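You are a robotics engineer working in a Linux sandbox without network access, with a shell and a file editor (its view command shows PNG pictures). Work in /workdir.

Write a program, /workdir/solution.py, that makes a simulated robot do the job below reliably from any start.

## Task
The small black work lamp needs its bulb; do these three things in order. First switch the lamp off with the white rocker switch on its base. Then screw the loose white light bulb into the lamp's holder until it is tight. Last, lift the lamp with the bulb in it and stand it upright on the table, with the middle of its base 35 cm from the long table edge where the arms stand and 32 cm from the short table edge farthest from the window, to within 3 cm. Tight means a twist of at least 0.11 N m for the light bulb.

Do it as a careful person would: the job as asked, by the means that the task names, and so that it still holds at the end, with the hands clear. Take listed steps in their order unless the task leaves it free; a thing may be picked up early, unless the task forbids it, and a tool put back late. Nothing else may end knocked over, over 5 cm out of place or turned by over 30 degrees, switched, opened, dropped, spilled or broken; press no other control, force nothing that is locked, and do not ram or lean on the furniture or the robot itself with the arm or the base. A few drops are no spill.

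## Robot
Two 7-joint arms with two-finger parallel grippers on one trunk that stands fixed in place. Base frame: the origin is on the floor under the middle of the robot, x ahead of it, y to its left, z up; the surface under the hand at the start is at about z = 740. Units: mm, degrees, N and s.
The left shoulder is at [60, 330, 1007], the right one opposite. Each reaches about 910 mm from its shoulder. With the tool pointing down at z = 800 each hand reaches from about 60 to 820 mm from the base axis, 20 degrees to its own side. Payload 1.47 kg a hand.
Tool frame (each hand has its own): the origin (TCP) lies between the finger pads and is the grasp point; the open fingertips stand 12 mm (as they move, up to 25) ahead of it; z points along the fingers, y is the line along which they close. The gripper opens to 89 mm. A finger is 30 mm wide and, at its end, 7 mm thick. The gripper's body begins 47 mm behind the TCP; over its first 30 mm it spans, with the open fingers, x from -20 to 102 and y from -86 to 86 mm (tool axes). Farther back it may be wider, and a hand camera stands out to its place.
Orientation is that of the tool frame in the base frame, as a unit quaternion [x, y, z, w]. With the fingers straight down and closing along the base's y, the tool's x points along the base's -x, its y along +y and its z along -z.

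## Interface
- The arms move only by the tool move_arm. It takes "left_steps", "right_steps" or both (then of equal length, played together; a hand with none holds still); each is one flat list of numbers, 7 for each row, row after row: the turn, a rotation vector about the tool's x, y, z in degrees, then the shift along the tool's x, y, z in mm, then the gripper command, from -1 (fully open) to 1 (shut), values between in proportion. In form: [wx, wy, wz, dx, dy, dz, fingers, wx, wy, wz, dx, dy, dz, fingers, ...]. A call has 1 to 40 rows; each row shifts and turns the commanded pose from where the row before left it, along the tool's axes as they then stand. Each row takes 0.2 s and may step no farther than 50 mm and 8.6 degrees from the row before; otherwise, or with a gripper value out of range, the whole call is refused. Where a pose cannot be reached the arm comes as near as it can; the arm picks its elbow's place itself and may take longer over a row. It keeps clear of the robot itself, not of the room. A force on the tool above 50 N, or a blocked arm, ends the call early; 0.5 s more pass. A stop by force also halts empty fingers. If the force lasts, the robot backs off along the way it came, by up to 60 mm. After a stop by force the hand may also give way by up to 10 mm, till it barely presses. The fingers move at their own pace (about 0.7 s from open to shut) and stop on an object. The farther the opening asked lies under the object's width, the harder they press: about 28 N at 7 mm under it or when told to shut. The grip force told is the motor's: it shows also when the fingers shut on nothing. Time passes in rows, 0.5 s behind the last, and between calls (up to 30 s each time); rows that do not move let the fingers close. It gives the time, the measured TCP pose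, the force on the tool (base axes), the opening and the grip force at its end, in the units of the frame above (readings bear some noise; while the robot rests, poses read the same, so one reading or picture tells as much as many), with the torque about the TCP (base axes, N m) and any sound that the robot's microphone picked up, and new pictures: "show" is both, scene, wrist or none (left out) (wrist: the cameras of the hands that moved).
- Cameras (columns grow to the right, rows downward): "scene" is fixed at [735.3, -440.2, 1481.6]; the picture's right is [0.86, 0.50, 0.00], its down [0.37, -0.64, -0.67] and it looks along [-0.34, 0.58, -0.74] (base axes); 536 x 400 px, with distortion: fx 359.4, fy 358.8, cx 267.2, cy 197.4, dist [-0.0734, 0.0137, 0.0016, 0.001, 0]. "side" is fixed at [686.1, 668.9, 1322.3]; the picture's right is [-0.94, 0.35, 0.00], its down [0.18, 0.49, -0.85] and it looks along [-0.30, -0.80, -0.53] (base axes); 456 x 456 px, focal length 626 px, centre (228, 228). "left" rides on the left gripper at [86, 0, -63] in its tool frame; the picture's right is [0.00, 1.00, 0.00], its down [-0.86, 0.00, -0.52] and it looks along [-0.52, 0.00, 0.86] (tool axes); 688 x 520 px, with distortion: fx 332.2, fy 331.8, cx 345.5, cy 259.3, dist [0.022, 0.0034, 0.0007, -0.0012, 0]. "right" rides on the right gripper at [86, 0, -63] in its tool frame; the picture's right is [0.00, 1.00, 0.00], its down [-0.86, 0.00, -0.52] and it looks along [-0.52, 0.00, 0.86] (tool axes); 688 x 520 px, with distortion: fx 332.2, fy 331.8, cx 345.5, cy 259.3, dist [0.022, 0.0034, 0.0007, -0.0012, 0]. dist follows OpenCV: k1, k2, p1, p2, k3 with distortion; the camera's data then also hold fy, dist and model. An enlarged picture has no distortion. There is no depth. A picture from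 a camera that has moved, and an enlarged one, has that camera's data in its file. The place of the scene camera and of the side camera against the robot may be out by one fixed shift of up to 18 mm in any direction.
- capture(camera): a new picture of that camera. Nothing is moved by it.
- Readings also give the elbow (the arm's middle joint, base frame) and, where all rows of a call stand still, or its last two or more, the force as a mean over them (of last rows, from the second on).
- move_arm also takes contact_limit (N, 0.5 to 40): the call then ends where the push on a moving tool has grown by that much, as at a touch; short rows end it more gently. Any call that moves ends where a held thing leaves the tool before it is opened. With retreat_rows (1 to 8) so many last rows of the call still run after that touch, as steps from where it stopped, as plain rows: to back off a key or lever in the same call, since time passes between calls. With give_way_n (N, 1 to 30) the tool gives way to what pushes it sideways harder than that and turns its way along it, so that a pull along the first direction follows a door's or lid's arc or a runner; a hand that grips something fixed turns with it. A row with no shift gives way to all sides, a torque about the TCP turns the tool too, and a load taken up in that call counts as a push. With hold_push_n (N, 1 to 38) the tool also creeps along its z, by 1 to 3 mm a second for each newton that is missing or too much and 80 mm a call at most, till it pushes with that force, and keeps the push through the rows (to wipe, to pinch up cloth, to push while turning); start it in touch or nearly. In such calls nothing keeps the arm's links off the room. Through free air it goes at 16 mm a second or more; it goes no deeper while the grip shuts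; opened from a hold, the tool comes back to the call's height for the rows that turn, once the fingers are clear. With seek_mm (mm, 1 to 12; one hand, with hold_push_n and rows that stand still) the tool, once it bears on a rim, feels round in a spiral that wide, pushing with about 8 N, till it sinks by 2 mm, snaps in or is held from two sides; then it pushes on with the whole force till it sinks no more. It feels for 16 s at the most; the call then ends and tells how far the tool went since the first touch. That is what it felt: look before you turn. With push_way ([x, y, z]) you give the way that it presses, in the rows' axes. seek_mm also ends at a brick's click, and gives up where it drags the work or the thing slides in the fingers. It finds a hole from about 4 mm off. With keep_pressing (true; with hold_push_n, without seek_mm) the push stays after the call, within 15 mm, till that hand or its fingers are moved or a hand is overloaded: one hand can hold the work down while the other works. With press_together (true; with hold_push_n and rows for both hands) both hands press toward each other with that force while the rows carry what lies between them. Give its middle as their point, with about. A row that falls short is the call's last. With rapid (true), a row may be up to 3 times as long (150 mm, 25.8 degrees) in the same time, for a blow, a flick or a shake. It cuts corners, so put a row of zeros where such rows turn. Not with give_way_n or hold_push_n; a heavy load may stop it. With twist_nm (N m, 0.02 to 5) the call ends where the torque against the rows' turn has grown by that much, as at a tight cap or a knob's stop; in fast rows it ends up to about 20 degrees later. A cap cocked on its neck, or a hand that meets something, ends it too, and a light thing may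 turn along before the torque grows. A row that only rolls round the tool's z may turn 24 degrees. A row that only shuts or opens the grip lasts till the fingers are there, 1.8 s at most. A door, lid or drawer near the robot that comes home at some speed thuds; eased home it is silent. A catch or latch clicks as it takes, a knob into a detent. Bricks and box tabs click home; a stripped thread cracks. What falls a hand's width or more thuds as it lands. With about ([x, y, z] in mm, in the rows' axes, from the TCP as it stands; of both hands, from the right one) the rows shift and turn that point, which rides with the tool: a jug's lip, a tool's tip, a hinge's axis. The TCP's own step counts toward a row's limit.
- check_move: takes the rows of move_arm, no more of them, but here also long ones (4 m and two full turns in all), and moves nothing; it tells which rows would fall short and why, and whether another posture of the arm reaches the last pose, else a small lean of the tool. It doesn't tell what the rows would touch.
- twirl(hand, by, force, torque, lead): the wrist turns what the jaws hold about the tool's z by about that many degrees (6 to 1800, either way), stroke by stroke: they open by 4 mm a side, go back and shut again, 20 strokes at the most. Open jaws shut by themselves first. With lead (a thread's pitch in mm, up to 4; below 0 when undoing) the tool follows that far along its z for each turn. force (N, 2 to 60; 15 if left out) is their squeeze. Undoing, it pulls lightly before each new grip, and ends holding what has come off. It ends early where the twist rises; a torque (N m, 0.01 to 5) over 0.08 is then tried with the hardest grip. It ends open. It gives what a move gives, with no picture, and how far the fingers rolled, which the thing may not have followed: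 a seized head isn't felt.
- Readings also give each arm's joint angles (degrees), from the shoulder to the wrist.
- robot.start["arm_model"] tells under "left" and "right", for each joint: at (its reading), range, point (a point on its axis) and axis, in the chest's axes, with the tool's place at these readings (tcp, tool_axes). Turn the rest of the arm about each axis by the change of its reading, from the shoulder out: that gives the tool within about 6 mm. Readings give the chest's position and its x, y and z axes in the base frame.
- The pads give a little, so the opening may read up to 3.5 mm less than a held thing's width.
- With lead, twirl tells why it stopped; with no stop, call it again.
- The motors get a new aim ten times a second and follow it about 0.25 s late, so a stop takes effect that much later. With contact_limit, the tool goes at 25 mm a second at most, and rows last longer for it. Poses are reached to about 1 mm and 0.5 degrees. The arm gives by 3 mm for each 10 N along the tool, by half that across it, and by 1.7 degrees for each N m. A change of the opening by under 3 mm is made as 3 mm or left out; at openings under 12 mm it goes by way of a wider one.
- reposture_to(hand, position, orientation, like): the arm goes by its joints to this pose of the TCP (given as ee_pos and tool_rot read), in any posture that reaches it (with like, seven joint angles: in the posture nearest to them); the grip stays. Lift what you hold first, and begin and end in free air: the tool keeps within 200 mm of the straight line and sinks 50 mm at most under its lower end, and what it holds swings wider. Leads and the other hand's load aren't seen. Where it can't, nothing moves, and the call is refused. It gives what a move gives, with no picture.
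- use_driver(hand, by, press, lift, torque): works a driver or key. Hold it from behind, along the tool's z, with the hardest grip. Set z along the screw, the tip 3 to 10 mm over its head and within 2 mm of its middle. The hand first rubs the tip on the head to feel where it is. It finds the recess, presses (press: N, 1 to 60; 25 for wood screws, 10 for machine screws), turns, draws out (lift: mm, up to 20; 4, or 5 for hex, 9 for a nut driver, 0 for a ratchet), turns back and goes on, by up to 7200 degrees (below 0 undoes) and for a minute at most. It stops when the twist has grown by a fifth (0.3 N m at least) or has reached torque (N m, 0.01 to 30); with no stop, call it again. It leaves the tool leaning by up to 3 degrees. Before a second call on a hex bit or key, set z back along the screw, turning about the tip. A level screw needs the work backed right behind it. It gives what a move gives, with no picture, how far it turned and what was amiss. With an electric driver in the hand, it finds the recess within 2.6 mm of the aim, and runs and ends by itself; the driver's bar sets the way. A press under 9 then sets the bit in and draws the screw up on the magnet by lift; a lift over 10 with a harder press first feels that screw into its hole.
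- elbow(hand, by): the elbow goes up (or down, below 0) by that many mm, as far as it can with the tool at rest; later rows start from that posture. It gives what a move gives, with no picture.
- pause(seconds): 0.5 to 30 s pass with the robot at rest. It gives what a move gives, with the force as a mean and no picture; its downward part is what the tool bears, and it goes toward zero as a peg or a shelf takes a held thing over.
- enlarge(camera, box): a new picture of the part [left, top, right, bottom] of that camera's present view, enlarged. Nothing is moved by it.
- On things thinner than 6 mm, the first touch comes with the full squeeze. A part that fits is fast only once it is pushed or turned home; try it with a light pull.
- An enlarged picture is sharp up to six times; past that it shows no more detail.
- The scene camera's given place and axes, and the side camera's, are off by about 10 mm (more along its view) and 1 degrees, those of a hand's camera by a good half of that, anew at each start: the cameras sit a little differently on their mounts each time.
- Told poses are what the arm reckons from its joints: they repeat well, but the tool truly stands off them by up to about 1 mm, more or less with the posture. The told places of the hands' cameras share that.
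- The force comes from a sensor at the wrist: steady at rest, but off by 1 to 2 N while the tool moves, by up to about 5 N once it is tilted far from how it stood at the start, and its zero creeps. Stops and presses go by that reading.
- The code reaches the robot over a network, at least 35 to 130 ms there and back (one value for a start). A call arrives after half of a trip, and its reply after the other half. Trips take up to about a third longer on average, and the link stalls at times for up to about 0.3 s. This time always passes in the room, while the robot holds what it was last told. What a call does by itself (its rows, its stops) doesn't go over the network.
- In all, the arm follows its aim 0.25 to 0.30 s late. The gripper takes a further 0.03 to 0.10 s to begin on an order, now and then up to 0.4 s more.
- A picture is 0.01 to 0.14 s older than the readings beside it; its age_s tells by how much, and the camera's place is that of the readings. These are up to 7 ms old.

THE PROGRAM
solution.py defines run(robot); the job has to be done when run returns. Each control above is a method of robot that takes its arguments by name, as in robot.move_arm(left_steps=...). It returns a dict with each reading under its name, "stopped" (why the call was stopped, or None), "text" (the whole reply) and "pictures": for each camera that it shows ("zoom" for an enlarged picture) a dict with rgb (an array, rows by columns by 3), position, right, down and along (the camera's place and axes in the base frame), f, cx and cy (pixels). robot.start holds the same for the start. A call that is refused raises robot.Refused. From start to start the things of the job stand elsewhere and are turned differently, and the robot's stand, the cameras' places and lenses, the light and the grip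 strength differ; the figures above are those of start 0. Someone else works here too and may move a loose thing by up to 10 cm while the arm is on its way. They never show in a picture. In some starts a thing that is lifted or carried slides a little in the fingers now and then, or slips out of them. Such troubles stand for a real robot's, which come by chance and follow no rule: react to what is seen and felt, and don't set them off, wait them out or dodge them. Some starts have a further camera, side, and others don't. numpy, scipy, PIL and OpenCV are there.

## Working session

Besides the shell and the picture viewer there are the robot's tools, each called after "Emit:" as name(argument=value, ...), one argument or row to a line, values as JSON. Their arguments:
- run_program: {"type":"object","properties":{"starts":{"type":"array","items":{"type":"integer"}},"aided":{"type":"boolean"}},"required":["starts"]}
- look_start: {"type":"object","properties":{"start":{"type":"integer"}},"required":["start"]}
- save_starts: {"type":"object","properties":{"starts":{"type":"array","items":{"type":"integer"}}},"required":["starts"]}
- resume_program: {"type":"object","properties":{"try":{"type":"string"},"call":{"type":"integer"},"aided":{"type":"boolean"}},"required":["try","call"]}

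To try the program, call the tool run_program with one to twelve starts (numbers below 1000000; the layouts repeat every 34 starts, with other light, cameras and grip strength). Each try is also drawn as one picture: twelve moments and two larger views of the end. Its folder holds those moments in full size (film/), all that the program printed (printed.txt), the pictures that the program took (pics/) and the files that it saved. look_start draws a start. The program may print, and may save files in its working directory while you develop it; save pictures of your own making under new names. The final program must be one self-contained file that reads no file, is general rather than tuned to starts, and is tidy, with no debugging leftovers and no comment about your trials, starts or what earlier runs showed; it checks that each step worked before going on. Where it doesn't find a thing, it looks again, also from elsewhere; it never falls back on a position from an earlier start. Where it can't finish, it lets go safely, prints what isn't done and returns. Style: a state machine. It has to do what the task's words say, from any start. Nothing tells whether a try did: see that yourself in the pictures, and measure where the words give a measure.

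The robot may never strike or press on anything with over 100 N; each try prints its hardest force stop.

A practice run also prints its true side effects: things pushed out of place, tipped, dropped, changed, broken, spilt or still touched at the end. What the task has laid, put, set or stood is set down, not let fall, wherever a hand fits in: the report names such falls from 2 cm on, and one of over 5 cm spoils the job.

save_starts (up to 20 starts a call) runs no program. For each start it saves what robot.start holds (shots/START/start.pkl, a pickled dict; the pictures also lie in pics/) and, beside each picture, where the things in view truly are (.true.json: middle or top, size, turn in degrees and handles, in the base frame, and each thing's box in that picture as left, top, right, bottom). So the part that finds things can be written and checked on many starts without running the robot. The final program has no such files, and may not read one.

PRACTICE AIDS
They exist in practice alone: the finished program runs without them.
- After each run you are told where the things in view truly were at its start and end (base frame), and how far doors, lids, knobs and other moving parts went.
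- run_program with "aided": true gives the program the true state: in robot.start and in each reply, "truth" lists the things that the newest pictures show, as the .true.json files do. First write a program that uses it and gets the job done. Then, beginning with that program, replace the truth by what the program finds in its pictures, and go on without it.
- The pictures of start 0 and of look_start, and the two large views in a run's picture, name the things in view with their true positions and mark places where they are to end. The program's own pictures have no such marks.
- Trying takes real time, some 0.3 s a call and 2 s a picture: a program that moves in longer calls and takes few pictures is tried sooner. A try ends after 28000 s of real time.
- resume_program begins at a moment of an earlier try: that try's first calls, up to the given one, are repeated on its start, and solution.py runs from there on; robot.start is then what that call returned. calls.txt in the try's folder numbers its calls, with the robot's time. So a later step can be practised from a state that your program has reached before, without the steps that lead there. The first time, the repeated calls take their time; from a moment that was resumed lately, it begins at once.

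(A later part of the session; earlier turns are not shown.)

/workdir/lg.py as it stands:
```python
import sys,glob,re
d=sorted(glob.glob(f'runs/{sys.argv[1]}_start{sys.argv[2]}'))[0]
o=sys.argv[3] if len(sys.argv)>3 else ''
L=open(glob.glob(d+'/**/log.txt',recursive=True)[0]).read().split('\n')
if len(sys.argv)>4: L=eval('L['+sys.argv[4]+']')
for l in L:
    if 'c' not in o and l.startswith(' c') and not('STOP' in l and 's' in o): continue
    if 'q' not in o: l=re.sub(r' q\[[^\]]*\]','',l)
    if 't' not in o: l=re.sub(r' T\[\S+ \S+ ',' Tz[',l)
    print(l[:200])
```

Emit:
run_program(
  starts=[294788,947723,704178,10218,10208,10231,10213,10200],
  aided=true,
)

```text
start 294788: the program ran to its end; ended at 403 s after 197 calls; force stops 0; side effects: none; picture: runs/030_start294788/film.png
truly, at the start (base frame, mm): lamp switch middle [617.0, 77.0, 758.0], turned to 10.0 degrees (shut -10.0, open 10.0); work lamp middle [598.0, 92.0, 790.0], turned 47.0 degrees; table corner top [630.0, -120.0, 740.0], turned -90.0 degrees; light bulb middle [600.0, -100.0, 792.0], turned -90.0 degrees; lamp plug middle [630.0, 184.0, 806.0], turned 0.0 degrees; lamp cord middle [580.0, 90.0, 775.0]; memory stick middle [627.0, -190.0, 744.0], turned -10.0 degrees; fan speed button middle [817.0, -114.0, 1073.0], slid to -0.0 (shut 0.0, open 2.0); reset button middle [822.0, -137.0, 1074.0], slid to -0.0 (shut 0.0, open 2.0); memory stick middle [635.0, -221.0, 744.0], turned -1.0 degrees; memory stick middle [627.0, -251.0, 744.0], turned 8.0 degrees; power button middle [821.0, -83.0, 1073.0], slid to -0.0 (shut 0.0, open 2.0); bit case lid middle [749.0, 186.0, 759.0], turned to -0.0 degrees (shut 0.0, open 150.0); bit case middle [748.0, 186.0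, 748.0], turned -50.0 degrees; tester switch middle [662.0, -405.0, 771.0], turned to -10.0 degrees (shut -10.0, open 10.0)
truly, at the end (base frame, mm): lamp switch middle [608.0, -95.0, 758.0], turned to -10.0 degrees (shut -10.0, open 10.0); work lamp middle [630.0, -82.0, 790.0], turned -64.0 degrees; table corner top [630.0, -120.0, 740.0], turned -90.0 degrees; speed dial middle [664.0, -454.0, 777.0], turned to 0.0 degrees (shut 0.0, open 270.0); tester switch middle [662.0, -405.0, 771.0], turned to -10.0 degrees (shut -10.0, open 10.0); processor middle [600.0, -565.0, 746.0], turned -82.0 degrees; chip tray middle [600.0, -565.0, 743.0], turned -82.0 degrees; fan tester middle [675.0, -452.0, 758.0], turned -90.0 degrees; block battery middle [675.0, -502.0, 753.0], turned -90.0 degrees; lamp plug middle [630.0, 184.0, 806.0], turned 0.0 degrees; memory stick middle [627.0, -251.0, 744.0], turned 8.0 degrees; memory stick middle [635.0, -221.0, 744.0], turned -1.0 degrees; memory stick middle [627.0, -190.0, 744.0], turned -10.0 degrees; light bulb middle [630.0, -82.0, 868.0], turned 159.0 degrees; spare mainboard middle [655.0, -735.0, 803.0], turned -90.0 degrees
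truly, parts that move: lamp switch turns from -10 (shut) to 10 (open) degrees: 10 at the start, -10 to 10 on the way, -10 at the end; fan speed button slides from 0 (shut) to 2 (open) mm: -0 at the start, -0 to -0 on the way, -0 at the end; reset button slides from 0 (shut) to 2 (open) mm: -0 at the start, -0 to -0 on the way, -0 at the end; power button slides from 0 (shut) to 2 (open) mm: -0 at the start, -0 to -0 on the way, -0 at the end; bit case lid turns from 0 (shut) to 150 (open) degrees: -0 at the start, -0 to -0 on the way, -0 at the end; tester switch turns from -10 (shut) to 10 (open) degrees: -10 at the start, -10 to -10 on the way, -10 at the end; front radiator screw turns from 720 (shut) to 0 (open) degrees: 720 at the start, 720 to 720 on the way, 720 at the end; case fan rotor turns from 0 (shut) to 360 (open) degrees: -0 at the start, -0 to -0 on the way, -0 at the end
The job is done.

start 947723: the program ran to its end; ended at 541 s after 321 calls; force stops 0; side effects: none; picture: runs/030_start947723/film.png
truly, at the start (base frame, mm): lamp switch middle [575.0, 86.0, 758.0], turned to 10.0 degrees (shut -10.0, open 10.0); work lamp middle [599.0, 91.0, 790.0], turned -83.0 degrees; table corner top [530.0, -70.0, 740.0], turned -90.0 degrees; lamp plug middle [530.0, 234.0, 806.0], turned 0.0 degrees; light bulb middle [500.0, -50.0, 792.0], turned -90.0 degrees; lamp cord middle [498.0, 170.0, 746.0]; fan speed button middle [717.0, -64.0, 1073.0], slid to -0.0 (shut 0.0, open 2.0); reset button middle [722.0, -87.0, 1074.0], slid to -0.0 (shut 0.0, open 2.0); power button middle [721.0, -33.0, 1073.0], slid to -0.0 (shut 0.0, open 2.0); memory stick middle [527.0, -140.0, 744.0], turned -10.0 degrees; memory stick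 middle [535.0, -171.0, 744.0], turned -1.0 degrees; bit case lid middle [649.0, 236.0, 759.0], turned to -0.0 degrees (shut 0.0, open 150.0); memory stick middle [527.0, -201.0, 744.0], turned 8.0 degrees; bit case middle [648.0, 236.0, 748.0], turned -50.0 degrees; front radiator screw middle [778.0, -182.0, 989.0], turned to 720.0 degrees (shut 720.0, open 0.0); tester switch middle [562.0, -355.0, 771.0], turned to -10.0 degrees (shut -10.0, open 10.0)
truly, at the end (base frame, mm): lamp switch middle [508.0, -27.0, 758.0], turned to -10.0 degrees (shut -10.0, open 10.0); work lamp middle [533.0, -31.0, 790.0], turned -105.0 degrees; table corner top [530.0, -70.0, 740.0], turned -90.0 degrees; speed dial middle [564.0, -404.0, 777.0], turned to 0.0 degrees (shut 0.0, open 270.0); tester switch middle [562.0, -355.0, 771.0], turned to -10.0 degrees (shut -10.0, open 10.0); front spare board slot left latch middle [483.0, -610.0, 796.0], turned to 35.0 degrees (shut 0.0, open 35.0); rear spare board slot left latch middle [497.0, -615.0, 797.0], turned to 0.0 degrees (shut 0.0, open 35.0); processor middle [500.0, -515.0, 746.0], turned -82.0 degrees; block battery middle [575.0, -452.0, 753.0], turned -90.0 degrees; chip tray middle [500.0, -515.0, 743.0], turned -82.0 degrees; fan tester middle [575.0, -402.0, 758.0], turned -90.0 degrees; lamp plug middle [530.0, 234.0, 806.0], turned 0.0 degrees; coin cell clip middle [563.0, -631.0, 793.0], turned to 0.0 degrees (shut 0.0, open 35.0); coin cell middle [575.0, -631.0, 790.0], turned -90.0 degrees; memory module middle [497.0, -685.0, 804.0], turned -90.0 degrees; socket plate middle [550.0, -685.0, 792.0], turned to -0.0 degrees (shut 0.0, open 110.0)
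truly, parts that move: lamp switch turns from -10 (shut) to 10 (open) degrees: 10 at the start, -10 to 10 on the way, -10 at the end; fan speed button slides from 0 (shut) to 2 (open) mm: -0 at the start, -0 to -0 on the way, -0 at the end; reset button slides from 0 (shut) to 2 (open) mm: -0 at the start, -0 to -0 on the way, -0 at the end; power button slides from 0 (shut) to 2 (open) mm: -0 at the start, -0 to -0 on the way, -0 at the end; bit case lid turns from 0 (shut) to 150 (open) degrees: -0 at the start, -0 to -0 on the way, -0 at the end; front radiator screw turns from 720 (shut) to 0 (open) degrees: 720 at the start, 720 to 720 on the way, 720 at the end; tester switch turns from -10 (shut) to 10 (open) degrees: -10 at the start, -10 to -10 on the way, -10 at the end; speed dial turns from 0 (shut) to 270 (open) degrees: 0 at the start, 0 to 0 on the way, 0 at the end
The job is done.

start 704178: the program ran to its end; ended at 343 s after 189 calls; force stops 0; side effects: none; picture: runs/030_start704178/film.png
truly, at the start (base frame, mm): lamp switch middle [512.0, 123.0, 758.0], turned to 10.0 degrees (shut -10.0, open 10.0); work lamp middle [535.0, 131.0, 790.0], turned -75.0 degrees; table corner top [530.0, -20.0, 740.0], turned -90.0 degrees; lamp plug middle [530.0, 284.0, 806.0], turned 0.0 degrees; lamp cord middle [468.0, 235.0, 746.0]; light bulb middle [500.0, 0.0, 792.0], turned -90.0 degrees; reset button middle [722.0, -37.0, 1074.0], slid to -0.0 (shut 0.0, open 2.0); fan speed button middle [717.0, -14.0, 1073.0], slid to -0.0 (shut 0.0, open 2.0); bit case lid middle [649.0, 286.0, 759.0], turned to -0.0 degrees (shut 0.0, open 150.0); power button middle [721.0, 17.0, 1073.0], slid to -0.0 (shut 0.0, open 2.0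); bit case middle [648.0, 286.0, 748.0], turned -50.0 degrees; memory stick middle [527.0, -90.0, 744.0], turned -10.0 degrees; memory stick middle [527.0, -151.0, 744.0], turned 8.0 degrees; memory stick middle [535.0, -121.0, 744.0], turned -1.0 degrees; cable tie middle [715.0, 261.0, 742.0], turned -90.0 degrees; tester switch middle [562.0, -305.0, 771.0], turned to -10.0 degrees (shut -10.0, open 10.0)
truly, at the end (base frame, mm): lamp switch middle [505.0, 13.0, 758.0], turned to -10.0 degrees (shut -10.0, open 10.0); work lamp middle [530.0, 17.0, 790.0], turned -85.0 degrees; table corner top [530.0, -20.0, 740.0], turned -90.0 degrees; front spare board slot left latch middle [483.0, -560.0, 796.0], turned to 35.0 degrees (shut 0.0, open 35.0); rear spare board slot left latch middle [497.0, -565.0, 797.0], turned to 0.0 degrees (shut 0.0, open 35.0); lamp plug middle [530.0, 284.0, 806.0], turned 0.0 degrees; speed dial middle [564.0, -354.0, 777.0], turned to 0.0 degrees (shut 0.0, open 270.0); processor middle [500.0, -465.0, 746.0], turned -82.0 degrees; coin cell clip middle [563.0, -581.0, 793.0], turned to 0.0 degrees (shut 0.0, open 35.0); chip tray middle [500.0, -465.0, 743.0], turned -82.0 degrees; memory module middle [497.0, -635.0, 804.0], turned -90.0 degrees; coin cell middle [575.0, -581.0, 790.0], turned -90.0 degrees; block battery middle [575.0, -402.0, 753.0], turned -90.0 degrees; tester switch middle [562.0, -305.0, 771.0], turned to -10.0 degrees (shut -10.0, open 10.0); fan tester middle [575.0, -352.0, 758.0], turned -90.0 degrees; socket plate middle [550.0, -635.0, 792.0], turned to -0.0 degrees (shut 0.0, open 110.0)
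truly, parts that move: lamp switch turns from -10 (shut) to 10 (open) degrees: 10 at the start, -10 to 10 on the way, -10 at the end; reset button slides from 0 (shut) to 2 (open) mm: -0 at the start, -0 to -0 on the way, -0 at the end; fan speed button slides from 0 (shut) to 2 (open) mm: -0 at the start, -0 to -0 on the way, -0 at the end; bit case lid turns from 0 (shut) to 150 (open) degrees: -0 at the start, -0 to -0 on the way, -0 at the end; power button slides from 0 (shut) to 2 (open) mm: -0 at the start, -0 to -0 on the way, -0 at the end; tester switch turns from -10 (shut) to 10 (open) degrees: -10 at the start, -10 to -10 on the way, -10 at the end; speed dial turns from 0 (shut) to 270 (open) degrees: 0 at the start, 0 to 0 on the way, 0 at the end; front computer slot left latch turns from 0 (shut) to 35 (open) degrees: 0 at the start, 0 to 0 on the way, 0 at the end
The job is done.

start 10218: the program ran to its end; ended at 431 s after 220 calls; force stops 0; side effects: none; picture: runs/030_start10218/film.png
truly, at the start (base frame, mm): lamp switch middle [591.0, 171.0, 758.0], turned to 10.0 degrees (shut -10.0, open 10.0); work lamp middle [567.0, 164.0, 790.0], turned 102.0 degrees; table corner top [530.0, -20.0, 740.0], turned -90.0 degrees; lamp plug middle [530.0, 284.0, 806.0], turned 0.0 degrees; light bulb middle [500.0, 0.0, 792.0], turned -90.0 degrees; reset button middle [722.0, -37.0, 1074.0], slid to -0.0 (shut 0.0, open 2.0); fan speed button middle [717.0, -14.0, 1073.0], slid to -0.0 (shut 0.0, open 2.0); lamp cord middle [557.0, 197.0, 751.0]; power button middle [721.0, 17.0, 1073.0], slid to -0.0 (shut 0.0, open 2.0); memory stick middle [527.0, -90.0, 744.0], turned -10.0 degrees; memory stick middle [527.0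, -151.0, 744.0], turned 8.0 degrees; memory stick middle [535.0, -121.0, 744.0], turned -1.0 degrees; bit case lid middle [649.0, 286.0, 759.0], turned to -0.0 degrees (shut 0.0, open 150.0); front radiator screw middle [778.0, -132.0, 989.0], turned to 720.0 degrees (shut 720.0, open 0.0); bit case middle [648.0, 286.0, 748.0], turned -50.0 degrees; tester switch middle [562.0, -305.0, 771.0], turned to -10.0 degrees (shut -10.0, open 10.0)
truly, at the end (base frame, mm): lamp switch middle [521.0, 36.0, 758.0], turned to -10.0 degrees (shut -10.0, open 10.0); work lamp middle [534.0, 15.0, 790.0], turned -153.0 degrees; table corner top [530.0, -20.0, 740.0], turned -90.0 degrees; front spare board slot left latch middle [483.0, -560.0, 796.0], turned to 35.0 degrees (shut 0.0, open 35.0); rear spare board slot left latch middle [497.0, -565.0, 797.0], turned to 0.0 degrees (shut 0.0, open 35.0); lamp plug middle [530.0, 284.0, 806.0], turned 0.0 degrees; speed dial middle [564.0, -354.0, 777.0], turned to 0.0 degrees (shut 0.0, open 270.0); processor middle [500.0, -465.0, 746.0], turned -82.0 degrees; coin cell clip middle [563.0, -581.0, 793.0], turned to 0.0 degrees (shut 0.0, open 35.0); chip tray middle [500.0, -465.0, 743.0], turned -82.0 degrees; memory module middle [497.0, -635.0, 804.0], turned -90.0 degrees; coin cell middle [575.0, -581.0, 790.0], turned -90.0 degrees; block battery middle [575.0, -402.0, 753.0], turned -90.0 degrees; tester switch middle [562.0, -305.0, 771.0], turned to -10.0 degrees (shut -10.0, open 10.0); fan tester middle [575.0, -352.0, 758.0], turned -90.0 degrees; socket plate middle [550.0, -635.0, 792.0], turned to -0.0 degrees (shut 0.0, open 110.0)
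truly, parts that move: lamp switch turns from -10 (shut) to 10 (open) degrees: 10 at the start, -10 to 10 on the way, -10 at the end; reset button slides from 0 (shut) to 2 (open) mm: -0 at the start, -0 to -0 on the way, -0 at the end; fan speed button slides from 0 (shut) to 2 (open) mm: -0 at the start, -0 to -0 on the way, -0 at the end; power button slides from 0 (shut) to 2 (open) mm: -0 at the start, -0 to -0 on the way, -0 at the end; bit case lid turns from 0 (shut) to 150 (open) degrees: -0 at the start, -0 to -0 on the way, -0 at the end; front radiator screw turns from 720 (shut) to 0 (open) degrees: 720 at the start, 720 to 720 on the way, 720 at the end; tester switch turns from -10 (shut) to 10 (open) degrees: -10 at the start, -10 to -10 on the way, -10 at the end; speed dial turns from 0 (shut) to 270 (open) degrees: 0 at the start, 0 to 0 on the way, 0 at the end
carry_lamp: the lamp slid in the fingers
The job is done.

start 10208: the program ran to its end; ended at 385 s after 194 calls; force stops 0; side effects: none; picture: runs/030_start10208/film.png
truly, at the start (base frame, mm): lamp switch middle [617.0, 77.0, 758.0], turned to 10.0 degrees (shut -10.0, open 10.0); work lamp middle [598.0, 92.0, 790.0], turned 47.0 degrees; table corner top [630.0, -120.0, 740.0], turned -90.0 degrees; light bulb middle [600.0, -100.0, 792.0], turned -90.0 degrees; memory stick middle [627.0, -190.0, 744.0], turned -10.0 degrees; memory stick middle [627.0, -251.0, 744.0], turned 8.0 degrees; memory stick middle [635.0, -221.0, 744.0], turned -1.0 degrees; fan speed button middle [817.0, -114.0, 1073.0], slid to -0.0 (shut 0.0, open 2.0); reset button middle [822.0, -137.0, 1074.0], slid to -0.0 (shut 0.0, open 2.0); lamp cord middle [580.0, 90.0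, 775.0]; lamp plug middle [630.0, 184.0, 806.0], turned 0.0 degrees; power button middle [821.0, -83.0, 1073.0], slid to -0.0 (shut 0.0, open 2.0); tester switch middle [662.0, -405.0, 771.0], turned to -10.0 degrees (shut -10.0, open 10.0)
truly, at the end (base frame, mm): lamp switch middle [609.0, -83.0, 758.0], turned to -10.0 degrees (shut -10.0, open 10.0); work lamp middle [634.0, -81.0, 790.0], turned -89.0 degrees; table corner top [630.0, -120.0, 740.0], turned -90.0 degrees; speed dial middle [664.0, -454.0, 777.0], turned to 0.0 degrees (shut 0.0, open 270.0); tester switch middle [662.0, -405.0, 771.0], turned to -10.0 degrees (shut -10.0, open 10.0); processor middle [600.0, -565.0, 746.0], turned -82.0 degrees; front spare board slot left latch middle [583.0, -660.0, 796.0], turned to 35.0 degrees (shut 0.0, open 35.0); chip tray middle [600.0, -565.0, 743.0], turned -82.0 degrees; rear spare board slot left latch middle [597.0, -665.0, 797.0], turned to 0.0 degrees (shut 0.0, open 35.0); fan tester middle [675.0, -452.0, 758.0], turned -90.0 degrees; block battery middle [675.0, -502.0, 753.0], turned -90.0 degrees; lamp plug middle [630.0, 184.0, 806.0], turned 0.0 degrees; memory stick middle [627.0, -251.0, 744.0], turned 8.0 degrees; memory module middle [597.0, -735.0, 804.0], turned -90.0 degrees; memory stick middle [635.0, -221.0, 744.0], turned -1.0 degrees; memory stick middle [627.0, -190.0, 744.0], turned -10.0 degrees
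truly, parts that move: lamp switch turns from -10 (shut) to 10 (open) degrees: 10 at the start, -10 to 10 on the way, -10 at the end; fan speed button slides from 0 (shut) to 2 (open) mm: -0 at the start, -0 to -0 on the way, -0 at the end; reset button slides from 0 (shut) to 2 (open) mm: -0 at the start, -0 to -0 on the way, -0 at the end; power button slides from 0 (shut) to 2 (open) mm: -0 at the start, -0 to -0 on the way, -0 at the end; tester switch turns from -10 (shut) to 10 (open) degrees: -10 at the start, -10 to -10 on the way, -10 at the end; bit case lid turns from 0 (shut) to 150 (open) degrees: -0 at the start, -0 to -0 on the way, -0 at the end; speed dial turns from 0 (shut) to 270 (open) degrees: 0 at the start, 0 to 0 on the way, 0 at the end; case fan rotor turns from 0 (shut) to 360 (open) degrees: -0 at the start, -0 to -0 on the way, -0 at the end
The job is done.

start 10231: the program ran to its end; ended at 460 s after 254 calls; force stops 0; side effects: none; picture: runs/030_start10231/film.png
truly, at the start (base frame, mm): lamp switch middle [722.0, 113.0, 758.0], turned to 10.0 degrees (shut -10.0, open 10.0); work lamp middle [698.0, 108.0, 790.0], turned 99.0 degrees; table corner top [630.0, -70.0, 740.0], turned -90.0 degrees; light bulb middle [600.0, -50.0, 792.0], turned -90.0 degrees; memory stick middle [627.0, -140.0, 744.0], turned -10.0 degrees; lamp plug middle [630.0, 234.0, 806.0], turned 0.0 degrees; memory stick middle [627.0, -201.0, 744.0], turned 8.0 degrees; memory stick middle [635.0, -171.0, 744.0], turned -1.0 degrees; fan speed button middle [817.0, -64.0, 1073.0], slid to -0.0 (shut 0.0, open 2.0); reset button middle [822.0, -87.0, 1074.0], slid to -0.0 (shut 0.0, open 2.0)
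truly, at the end (base frame, mm): lamp switch middle [619.0, -12.0, 758.0], turned to -10.0 degrees (shut -10.0, open 10.0); work lamp middle [630.0, -35.0, 790.0], turned -159.0 degrees; table corner top [630.0, -70.0, 740.0], turned -90.0 degrees; front spare board slot left latch middle [583.0, -610.0, 796.0], turned to 35.0 degrees (shut 0.0, open 35.0); rear spare board slot left latch middle [597.0, -615.0, 797.0], turned to 0.0 degrees (shut 0.0, open 35.0); speed dial middle [664.0, -404.0, 777.0], turned to 0.0 degrees (shut 0.0, open 270.0); processor middle [600.0, -515.0, 746.0], turned -82.0 degrees; chip tray middle [600.0, -515.0, 743.0], turned -82.0 degrees; tester switch middle [662.0, -355.0, 771.0], turned to -10.0 degrees (shut -10.0, open 10.0); block battery middle [675.0, -452.0, 753.0], turned -90.0 degrees; lamp plug middle [630.0, 234.0, 806.0], turned 0.0 degrees; fan tester middle [675.0, -402.0, 758.0], turned -90.0 degrees; memory module middle [597.0, -685.0, 804.0], turned -90.0 degrees; coin cell clip middle [663.0, -631.0, 793.0], turned to 0.0 degrees (shut 0.0, open 35.0); coin cell middle [675.0, -631.0, 790.0], turned -90.0 degrees; socket plate middle [650.0, -685.0, 792.0], turned to -0.0 degrees (shut 0.0, open 110.0)
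truly, parts that move: lamp switch turns from -10 (shut) to 10 (open) degrees: 10 at the start, -10 to 10 on the way, -10 at the end; fan speed button slides from 0 (shut) to 2 (open) mm: -0 at the start, -0 to -0 on the way, -0 at the end; reset button slides from 0 (shut) to 2 (open) mm: -0 at the start, -0 to -0 on the way, -0 at the end; power button slides from 0 (shut) to 2 (open) mm: -0 at the start, -0 to -0 on the way, -0 at the end; bit case lid turns from 0 (shut) to 150 (open) degrees: -0 at the start, -0 to -0 on the way, -0 at the end; tester switch turns from -10 (shut) to 10 (open) degrees: -10 at the start, -10 to -10 on the way, -10 at the end; speed dial turns from 0 (shut) to 270 (open) degrees: 0 at the start, 0 to 0 on the way, 0 at the end; case fan rotor turns from 0 (shut) to 360 (open) degrees: -0 at the start, -0 to -0 on the way, -0 at the end
The job is done.

start 10213: the program ran to its end; ended at 556 s after 347 calls; force stops 0; side effects: none; picture: runs/030_start10213/film.png
truly, at the start (base frame, mm): lamp switch middle [726.0, -30.0, 758.0], turned to 10.0 degrees (shut -10.0, open 10.0); work lamp middle [702.0, -24.0, 790.0], turned 71.0 degrees; table corner top [630.0, -120.0, 740.0], turned -90.0 degrees; lamp plug middle [630.0, 184.0, 806.0], turned 0.0 degrees; light bulb middle [600.0, -100.0, 792.0], turned -90.0 degrees; lamp cord middle [653.0, 35.0, 747.0]; memory stick middle [627.0, -190.0, 744.0], turned -10.0 degrees; memory stick middle [627.0, -251.0, 744.0], turned 8.0 degrees; memory stick middle [635.0, -221.0, 744.0], turned -1.0 degrees; bit case lid middle [749.0, 186.0, 759.0], turned to -0.0 degrees (shut 0.0, open 150.0); reset button middle [822.0, -137.0, 1074.0], slid to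 -0.0 (shut 0.0, open 2.0); fan speed button middle [817.0, -114.0, 1073.0], slid to -0.0 (shut 0.0, open 2.0); tester switch middle [662.0, -405.0, 771.0], turned to -10.0 degrees (shut -10.0, open 10.0); bit case middle [748.0, 186.0, 748.0], turned -50.0 degrees; power button middle [821.0, -83.0, 1073.0], slid to -0.0 (shut 0.0, open 2.0); speed dial middle [664.0, -454.0, 777.0], turned to 0.0 degrees (shut 0.0, open 270.0)
truly, at the end (base frame, mm): lamp switch middle [626.0, -103.0, 758.0], turned to -10.0 degrees (shut -10.0, open 10.0); work lamp middle [637.0, -81.0, 790.0], turned -31.0 degrees; table corner top [630.0, -120.0, 740.0], turned -90.0 degrees; speed dial middle [664.0, -454.0, 777.0], turned to 0.0 degrees (shut 0.0, open 270.0); tester switch middle [662.0, -405.0, 771.0], turned to -10.0 degrees (shut -10.0, open 10.0); processor middle [600.0, -565.0, 746.0], turned -82.0 degrees; front spare board slot left latch middle [583.0, -660.0, 796.0], turned to 35.0 degrees (shut 0.0, open 35.0); chip tray middle [600.0, -565.0, 743.0], turned -82.0 degrees; fan tester middle [675.0, -452.0, 758.0], turned -90.0 degrees; rear spare board slot left latch middle [597.0, -665.0, 797.0], turned to 0.0 degrees (shut 0.0, open 35.0); block battery middle [675.0, -502.0, 753.0], turned -90.0 degrees; memory stick middle [627.0, -251.0, 744.0], turned 8.0 degrees; lamp plug middle [630.0, 184.0, 806.0], turned 0.0 degrees; coin cell clip middle [663.0, -681.0, 793.0], turned to 0.0 degrees (shut 0.0, open 35.0); memory module middle [597.0, -735.0, 804.0], turned -90.0 degrees; coin cell middle [675.0, -681.0, 790.0], turned -90.0 degrees
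truly, parts that move: lamp switch turns from -10 (shut) to 10 (open) degrees: 10 at the start, -10 to 10 on the way, -10 at the end; bit case lid turns from 0 (shut) to 150 (open) degrees: -0 at the start, -0 to -0 on the way, -0 at the end; reset button slides from 0 (shut) to 2 (open) mm: -0 at the start, -0 to -0 on the way, -0 at the end; fan speed button slides from 0 (shut) to 2 (open) mm: -0 at the start, -0 to -0 on the way, -0 at the end; tester switch turns from -10 (shut) to 10 (open) degrees: -10 at the start, -10 to -10 on the way, -10 at the end; power button slides from 0 (shut) to 2 (open) mm: -0 at the start, -0 to -0 on the way, -0 at the end; speed dial turns from 0 (shut) to 270 (open) degrees: 0 at the start, 0 to 0 on the way, 0 at the end; front radiator screw turns from 720 (shut) to 0 (open) degrees: 720 at the start, 720 to 720 on the way, 720 at the end
The job is done.

start 10200: the program ran to its end; ended at 401 s after 218 calls; force stops 0; side effects: none; picture: runs/030_start10200/film.png
truly, at the start (base frame, mm): lamp switch middle [586.0, 141.0, 758.0], turned to 10.0 degrees (shut -10.0, open 10.0); work lamp middle [564.0, 130.0, 790.0], turned 112.0 degrees; table corner top [580.0, -70.0, 740.0], turned -90.0 degrees; light bulb middle [550.0, -50.0, 792.0], turned -90.0 degrees; memory stick middle [577.0, -140.0, 744.0], turned -10.0 degrees; fan speed button middle [767.0, -64.0, 1073.0], slid to -0.0 (shut 0.0, open 2.0); reset button middle [772.0, -87.0, 1074.0], slid to -0.0 (shut 0.0, open 2.0); memory stick middle [585.0, -171.0, 744.0], turned -1.0 degrees; memory stick middle [577.0, -201.0, 744.0], turned 8.0 degrees; power button middle [771.0, -33.0, 1073.0], slid to -0.0 (shut 0.0, open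 2.0); lamp plug middle [580.0, 234.0, 806.0], turned 0.0 degrees; tester switch middle [612.0, -355.0, 771.0], turned to -10.0 degrees (shut -10.0, open 10.0); speed dial middle [614.0, -404.0, 777.0], turned to 0.0 degrees (shut 0.0, open 270.0); lamp cord middle [570.0, 170.0, 749.0]; fan tester middle [625.0, -402.0, 758.0], turned -90.0 degrees
truly, at the end (base frame, mm): lamp switch middle [579.0, 0.0, 758.0], turned to -10.0 degrees (shut -10.0, open 10.0); work lamp middle [581.0, -25.0, 790.0], turned 179.0 degrees; table corner top [580.0, -70.0, 740.0], turned -90.0 degrees; speed dial middle [614.0, -404.0, 777.0], turned to 0.0 degrees (shut 0.0, open 270.0); front spare board slot left latch middle [533.0, -610.0, 796.0], turned to 35.0 degrees (shut 0.0, open 35.0); rear spare board slot left latch middle [547.0, -615.0, 797.0], turned to 0.0 degrees (shut 0.0, open 35.0); processor middle [550.0, -515.0, 746.0], turned -82.0 degrees; tester switch middle [612.0, -355.0, 771.0], turned to -10.0 degrees (shut -10.0, open 10.0); chip tray middle [550.0, -515.0, 743.0], turned -82.0 degrees; block battery middle [625.0, -452.0, 753.0], turned -90.0 degrees; fan tester middle [625.0, -402.0, 758.0], turned -90.0 degrees; lamp plug middle [580.0, 234.0, 806.0], turned 0.0 degrees; coin cell clip middle [613.0, -631.0, 793.0], turned to 0.0 degrees (shut 0.0, open 35.0); memory module middle [547.0, -685.0, 804.0], turned -90.0 degrees; coin cell middle [625.0, -631.0, 790.0], turned -90.0 degrees; socket plate middle [600.0, -685.0, 792.0], turned to -0.0 degrees (shut 0.0, open 110.0)
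truly, parts that move: lamp switch turns from -10 (shut) to 10 (open) degrees: 10 at the start, -10 to 10 on the way, -10 at the end; fan speed button slides from 0 (shut) to 2 (open) mm: -0 at the start, -0 to -0 on the way, -0 at the end; reset button slides from 0 (shut) to 2 (open) mm: -0 at the start, -0 to -0 on the way, -0 at the end; power button slides from 0 (shut) to 2 (open) mm: -0 at the start, -0 to -0 on the way, -0 at the end; tester switch turns from -10 (shut) to 10 (open) degrees: -10 at the start, -10 to -10 on the way, -10 at the end; speed dial turns from 0 (shut) to 270 (open) degrees: 0 at the start, 0 to 0 on the way, 0 at the end; bit case lid turns from 0 (shut) to 150 (open) degrees: -0 at the start, -0 to -0 on the way, -0 at the end; socket plate turns from 0 (shut) to 110 (open) degrees: -0 at the start, -0 to -0 on the way, -0 at the end
The job is done.
```

```bash
cd /workdir; python dg.py 030; for s in 294788 10218 10208; do echo "--- $s"; python lg.py 030 $s cs > /tmp/l.txt; n=$(grep -n "== lift_lamp" /tmp/l.txt | head -1 | cut -d: -f1); sed -n "$((n+5)),$((n+30))p" /tmp/l.txt | grep -v "light bulb" | cut -c1-130; done
```

```text
030 10200(L0) str8/712 rel714.0 H153.4 walk2/2.0 tilt1 unw 137 car5 rock -0.56 0.36 0.35 0.26 like .84 .33 .96 .75 low finB0.2 carL0.67 F10
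030 10208(L8) str6/717 rel709.0 H154.0 walk1/-8.0 tilt1 unw -159 car7 rock -1.41 0.37 0.36 0.28 like .87 .28 .95 .86 low finB0.16 carL0.66 F10
      !! awkward left [15 42 22 70 -26 88 -31]
      !! awkward left [16 44 20 66 -23 91 -24]
030 10213(L13) str18/723 rel720.0 H153.4 walk1/-1.0 tilt1 unw -182 car6 rock -1.08 0.30 0.29 0.35 like .86 .14 .96 .86 low finB0.23 griB0.66 F11
030 10218(L18) str8/712 rel711.0 H153.9 walk0/0.0 tilt4 unw 147 car8 rock -0.66 0.37 0.45 0.26 0.40 like .91 .37 .98 .70 low finB0.19 carL0.28 F10
      !! home right
      !! carry_lamp: the lamp slid in the fingers
030 10231(L31) str12/711 rel713.0 H154.7 walk1/0.0 tilt1 unw 150 car6 rock -0.80 0.41 0.37 0.30 like .93 .18 .96 .83 low finB0.19 scrL0.71 F10
030 294788(L8) str6/722 rel720.0 H153.8 walk0/0.0 tilt0 unw -160 car6 rock -1.33 0.33 0.32 0.31 like .93 .26 .95 .80 low finB0.2 carL0.6 F14
      !! awkward left [15 42 22 69 -26 88 -32]
      !! awkward left [16 44 20 65 -23 92 -23]
030 704178(L4) str8/710 rel713.0 H153.7 walk2/-2.0 tilt1 unw -38 car4 rock -0.83 0.32 0.28 0.25 like .95 .54 .99 .69 low finB0.21 carL0.67 F10
030 947723(L7) str18/710 rel710.0 H153.7 walk0/0.0 tilt1 unw -29 car4 rock -1.12 0.31 0.29 0.39 like .95 .26 .99 .74 low finB0.2 carL0.76 F10
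--- 294788
  option left lean55 side234 cam234 [234] gaps [49 0 33] cpu63
  fit LAMP [599.6 91.9 740.9] ax[-0.5 -0.4] sup0.77/190 pic 34
  fit BULB [599.7 92.8 893.9] ax[-0.2 -0.0] sup0.99/67 pic 34
  height 153.0
 c169 pause l n0 t339 [558.2 35.5 872.3] F[-0.3 -0.3 0.1] Tz[-0.030] w53.6 
 c170 move_ l n20 conta=2.50 t343 [597.1 88.6 826.2] F[-0.2 -0.4 0.0] Tz[-0.010] w53.6 
 c171 pause l n0 t344 [596.8 88.4 826.3] F[-0.4 -0.5 0.2] Tz[-0.010] w53.6 
 c172 move_ l n1 t346 [596.6 88.6 826.2] F[-0.3 -0.3 0.2] Tz[-0.070] w36.4 
 c173 move_ l n6 t348 [596.1 87.7 868.6] F[-0.3 -0.2 -6.3] Tz[-0.030] w36.4 
  TRUTH work lamp [598.0, 90.0, 833.0] yaw 44.0 tilt 0
  fit LAMP [599.7 91.1 782.4] ax[0.4 0.6] sup0.73/124 pic 35
== carry_lamp cpu64 mem344
 c175 move_ l n8 conta=3.50 t351 [596.2 82.5 869.6] F[-0.1 0.0 -6.2] Tz[-0.010] w36.4 
  TRUTH work lamp [598.0, 84.0, 834.0] yaw 24.0 tilt 0
  fit LAMP [601.3 84.6 783.3] ax[0.1 0.5] sup0.72/124 pic 36
== carry_lamp cpu65 mem344
 c177 move_ l n8 conta=3.50 t354 [599.9 65.0 869.3] F[-0.3 0.2 -5.7] Tz[-0.040] w36.4 
  TRUTH work lamp [603.0, 66.0, 833.0] yaw 3.0 tilt 0
  fit LAMP [604.8 65.0 782.8] ax[0.6 0.3] sup0.67/138 pic 37
== carry_lamp cpu66 mem344
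 c179 move_ l n8 conta=3.50 t357 [604.4 34.1 868.1] F[-0.7 0.3 -6.0] Tz[-0.070] w36.4 
  TRUTH work lamp [607.0, 34.0, 832.0] yaw -18.0 tilt 0
--- 10218
 c169 move_ r n7 t320 [506.8 199.5 992.1] F[1.1 0.5 -0.5] Tz[-0.130] w53.6 
 c170 move_ r n25 conta=12.00 t326 [506.1 198.4 871.1] F[1.2 0.6 -0.3] Tz[-0.140] w53.6 
  option right lean55 side150 cam150 [150] gaps [13 0 33] cpu65
  fit LAMP [567.3 164.1 740.9] ax[-1.7 0.4] sup0.72/162 pic 36
  fit BULB [564.9 164.2 893.1] ax[-0.6 0.8] sup0.88/67 pic 36
  height 152.3
 c172 pause r n0 t328 [506.1 198.4 871.2] F[1.0 0.8 -0.4] Tz[-0.150] w53.6 
 c173 move_ r n20 conta=2.50 t333 [563.2 165.8 826.5] F[1.0 0.7 -0.6] Tz[-0.140] w53.6 
 c174 pause r n0 t334 [562.9 165.8 826.1] F[1.1 0.7 -0.6] Tz[-0.150] w53.6 
 c175 move_ r n1 t335 [562.9 165.6 826.2] F[1.6 1.2 -0.5] Tz[-0.170] w36.4 
 c176 move_ r n6 t337 [562.4 165.8 867.8] F[1.2 0.4 -6.5] Tz[-0.150] w36.4 
  TRUTH work lamp [566.0, 164.0, 832.0] yaw 101.0 tilt 0
  fit LAMP [567.1 164.3 781.5] ax[0.1 -0.1] sup0.72/152 pic 37
== carry_lamp cpu66 mem337
 c178 move_ r n8 conta=3.50 t340 [559.6 151.0 869.3] F[1.1 0.6 -6.2] Tz[-0.100] w36.4 
  TRUTH work lamp [563.0, 150.0, 834.0] yaw 121.0 tilt 0
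  fit LAMP [564.1 151.9 782.9] ax[0.5 -0.6] sup0.75/152 pic 38
== carry_lamp cpu67 mem337
 c180 move_ r n8 conta=3.50 t343 [550.9 116.1 868.2] F[1.0 0.6 -6.4] Tz[-0.050] w36.4 
  TRUTH work lamp [555.0, 117.0, 833.0] yaw 138.0 tilt 0
  fit LAMP [555.6 117.6 781.6] ax[0.3 -0.2] sup0.73/138 pic 39
== carry_lamp cpu68 mem337
 c182 move_ r n8 conta=3.50 t346 [542.5 82.0 868.6] F[0.8 1.7 -6.3] Tz[-0.140] w36.4 
--- 10208
  height 153.3
 c164 pause l n0 t320 [579.7 23.8 872.6] F[-0.2 -0.1 -0.4] Tz[-0.020] w53.5 
 c165 move_ l n21 conta=2.50 t325 [598.4 88.1 825.0] F[0.0 -0.3 -0.1] Tz[0.010] w53.5 
 c166 pause l n0 t326 [598.2 87.9 825.1] F[0.2 -0.2 -0.2] Tz[0.030] w53.5 
 c167 move_ l n1 t327 [597.3 88.3 824.7] F[0.6 0.3 -0.5] Tz[0.080] w36.4 
  TRUTH work lamp [599.0, 92.0, 790.0] yaw 38.0 tilt 0
 c168 move_ l n6 t329 [598.0 87.5 869.0] F[0.0 0.2 -6.7] Tz[-0.020] w36.4 
  TRUTH work lamp [599.0, 91.0, 835.0] yaw 38.0 tilt 0
  fit LAMP [602.0 91.5 784.8] ax[-0.5 0.7] sup0.71/153 pic 34
== carry_lamp cpu56 mem349
 c170 move_ l n8 conta=3.50 t332 [596.3 82.2 869.5] F[-0.1 -0.1 -6.2] Tz[0.010] w36.4 
  TRUTH work lamp [599.0, 85.0, 835.0] yaw 15.0 tilt 0
  fit LAMP [601.7 84.6 785.0] ax[-0.0 0.9] sup0.66/153 pic 35
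== carry_lamp cpu57 mem349
 c172 move_ l n8 conta=3.50 t335 [598.9 67.8 868.9] F[0.1 0.1 -6.2] Tz[0.010] w36.4 
  TRUTH work lamp [602.0, 70.0, 834.0] yaw -7.0 tilt 0
  fit LAMP [604.8 68.4 784.5] ax[-0.1 0.6] sup0.71/154 pic 36
== carry_lamp cpu58 mem349
 c174 move_ l n8 conta=3.50 t338 [603.9 42.9 869.2] F[-0.5 0.3 -5.8] Tz[-0.030] w36.4 
  TRUTH work lamp [607.0, 44.0, 835.0] yaw -28.0 tilt 0
  fit LAMP [608.9 41.5 785.0] ax[0.5 0.5] sup0.73/154 pic 37
== carry_lamp cpu59 mem349
```

```bash
cd /workdir && python lg.py 030 10218 cs > /tmp/l.txt; n=$(grep -n "slid in the" /tmp/l.txt | head -1 | cut -d: -f1); sed -n "$((n-8)),$((n+16))p" /tmp/l.txt | cut -c1-170; python lg.py 030 294788 | grep -A1 -B0 "fit LAMP" | grep "fit LAMP" | tail -10; python vf.py 030 294788 34,35,37,39,40,41 3 520; cp v/a.png v/b.png; python vf.py 030 10218 36,37,39,40,41,42 3 520
```

```text
  TRUTH light bulb [547.0, 83.0, 910.0] yaw -32.0 tilt 1
  fit LAMP [546.5 84.8 782.2] ax[0.9 -0.3] sup0.75/138 pic 40
== carry_lamp cpu69 mem337
 c184 move_ r n8 conta=3.50 t348 [541.7 67.5 869.9] F[1.6 0.6 -6.3] Tz[0.000] w40.4 STOP stopped in row 5 (right hand): the force on the tool changed by as much as was as
  TRUTH work lamp [547.0, 72.0, 807.0] yaw 151.0 tilt 2
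  TRUTH light bulb [546.0, 70.0, 884.0] yaw -31.0 tilt 2
  fit LAMP [556.9 74.0 776.9] ax[-0.7 0.1] sup0.36/153 pic 41
  fit LAMP [541.7 74.5 768.7] ax[6.7 -0.4] sup0.28/133 pic 41
!! carry_lamp: the lamp slid in the fingers
== recover cpu73 mem337
== set_lamp_down cpu73 mem337
 c186 move_ r n26 conta=10.00 t356 [540.6 68.8 854.5] F[0.1 2.2 -2.7] Tz[-0.070] w40.0 STOP stopped in row 13 (right hand): the force on the tool changed by as much as wa
  TRUTH work lamp [545.0, 73.0, 791.0] yaw 151.0 tilt 1
  TRUTH light bulb [545.0, 71.0, 869.0] yaw -31.0 tilt 1
 c187 move_ r n1 t357 [540.8 68.1 854.7] F[0.7 0.6 -0.1] Tz[-0.030] w53.6 
  TRUTH work lamp [545.0, 74.0, 790.0] yaw 151.0 tilt 0
  TRUTH light bulb [545.0, 74.0, 868.0] yaw -31.0 tilt 0
 c188 move_ r n17 conta=12.00 t361 [480.9 41.2 899.5] F[0.7 0.8 -0.4] Tz[-0.070] w53.6 
== inspect_lamp cpu73 mem337
 c189 move_ r n22 conta=12.00 t367 [502.9 113.6 908.1] F[0.0 0.5 -0.2] Tz[-0.010] w88.8 
  option right lean9 side135 cam135 None gaps [121 36 154] cpu74
  fit LAMP [545.7 73.8 740.0] ax[-0.2 0.1] sup0.89/180 pic 43
  fit BULB [544.4 75.2 893.8] ax[-0.9 1.2] sup0.93/72 pic 43
  height 153.8
  rocker [60.00 0.26]
  fit LAMP [599.0 91.5 740.2] ax[0.0 -0.1] sup0.80/178 pic 33
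  fit LAMP [599.6 91.9 740.9] ax[-0.5 -0.4] sup0.77/190 pic 34
  fit LAMP [599.7 91.1 782.4] ax[0.4 0.6] sup0.73/124 pic 35
  fit LAMP [601.3 84.6 783.3] ax[0.1 0.5] sup0.72/124 pic 36
  fit LAMP [604.8 65.0 782.8] ax[0.6 0.3] sup0.67/138 pic 37
  fit LAMP [608.9 33.7 782.0] ax[0.9 -0.1] sup0.65/124 pic 38
  fit LAMP [617.6 -5.4 783.0] ax[0.4 -0.3] sup0.60/124 pic 39
  fit LAMP [623.3 -44.0 782.8] ax[0.7 -0.3] sup0.76/124 pic 40
  fit LAMP [631.0 -82.9 782.6] ax[0.6 -0.3] sup0.85/123 pic 41
  fit LAMP [631.7 -80.1 739.3] ax[-0.0 -0.3] sup0.85/173 pic 43
```

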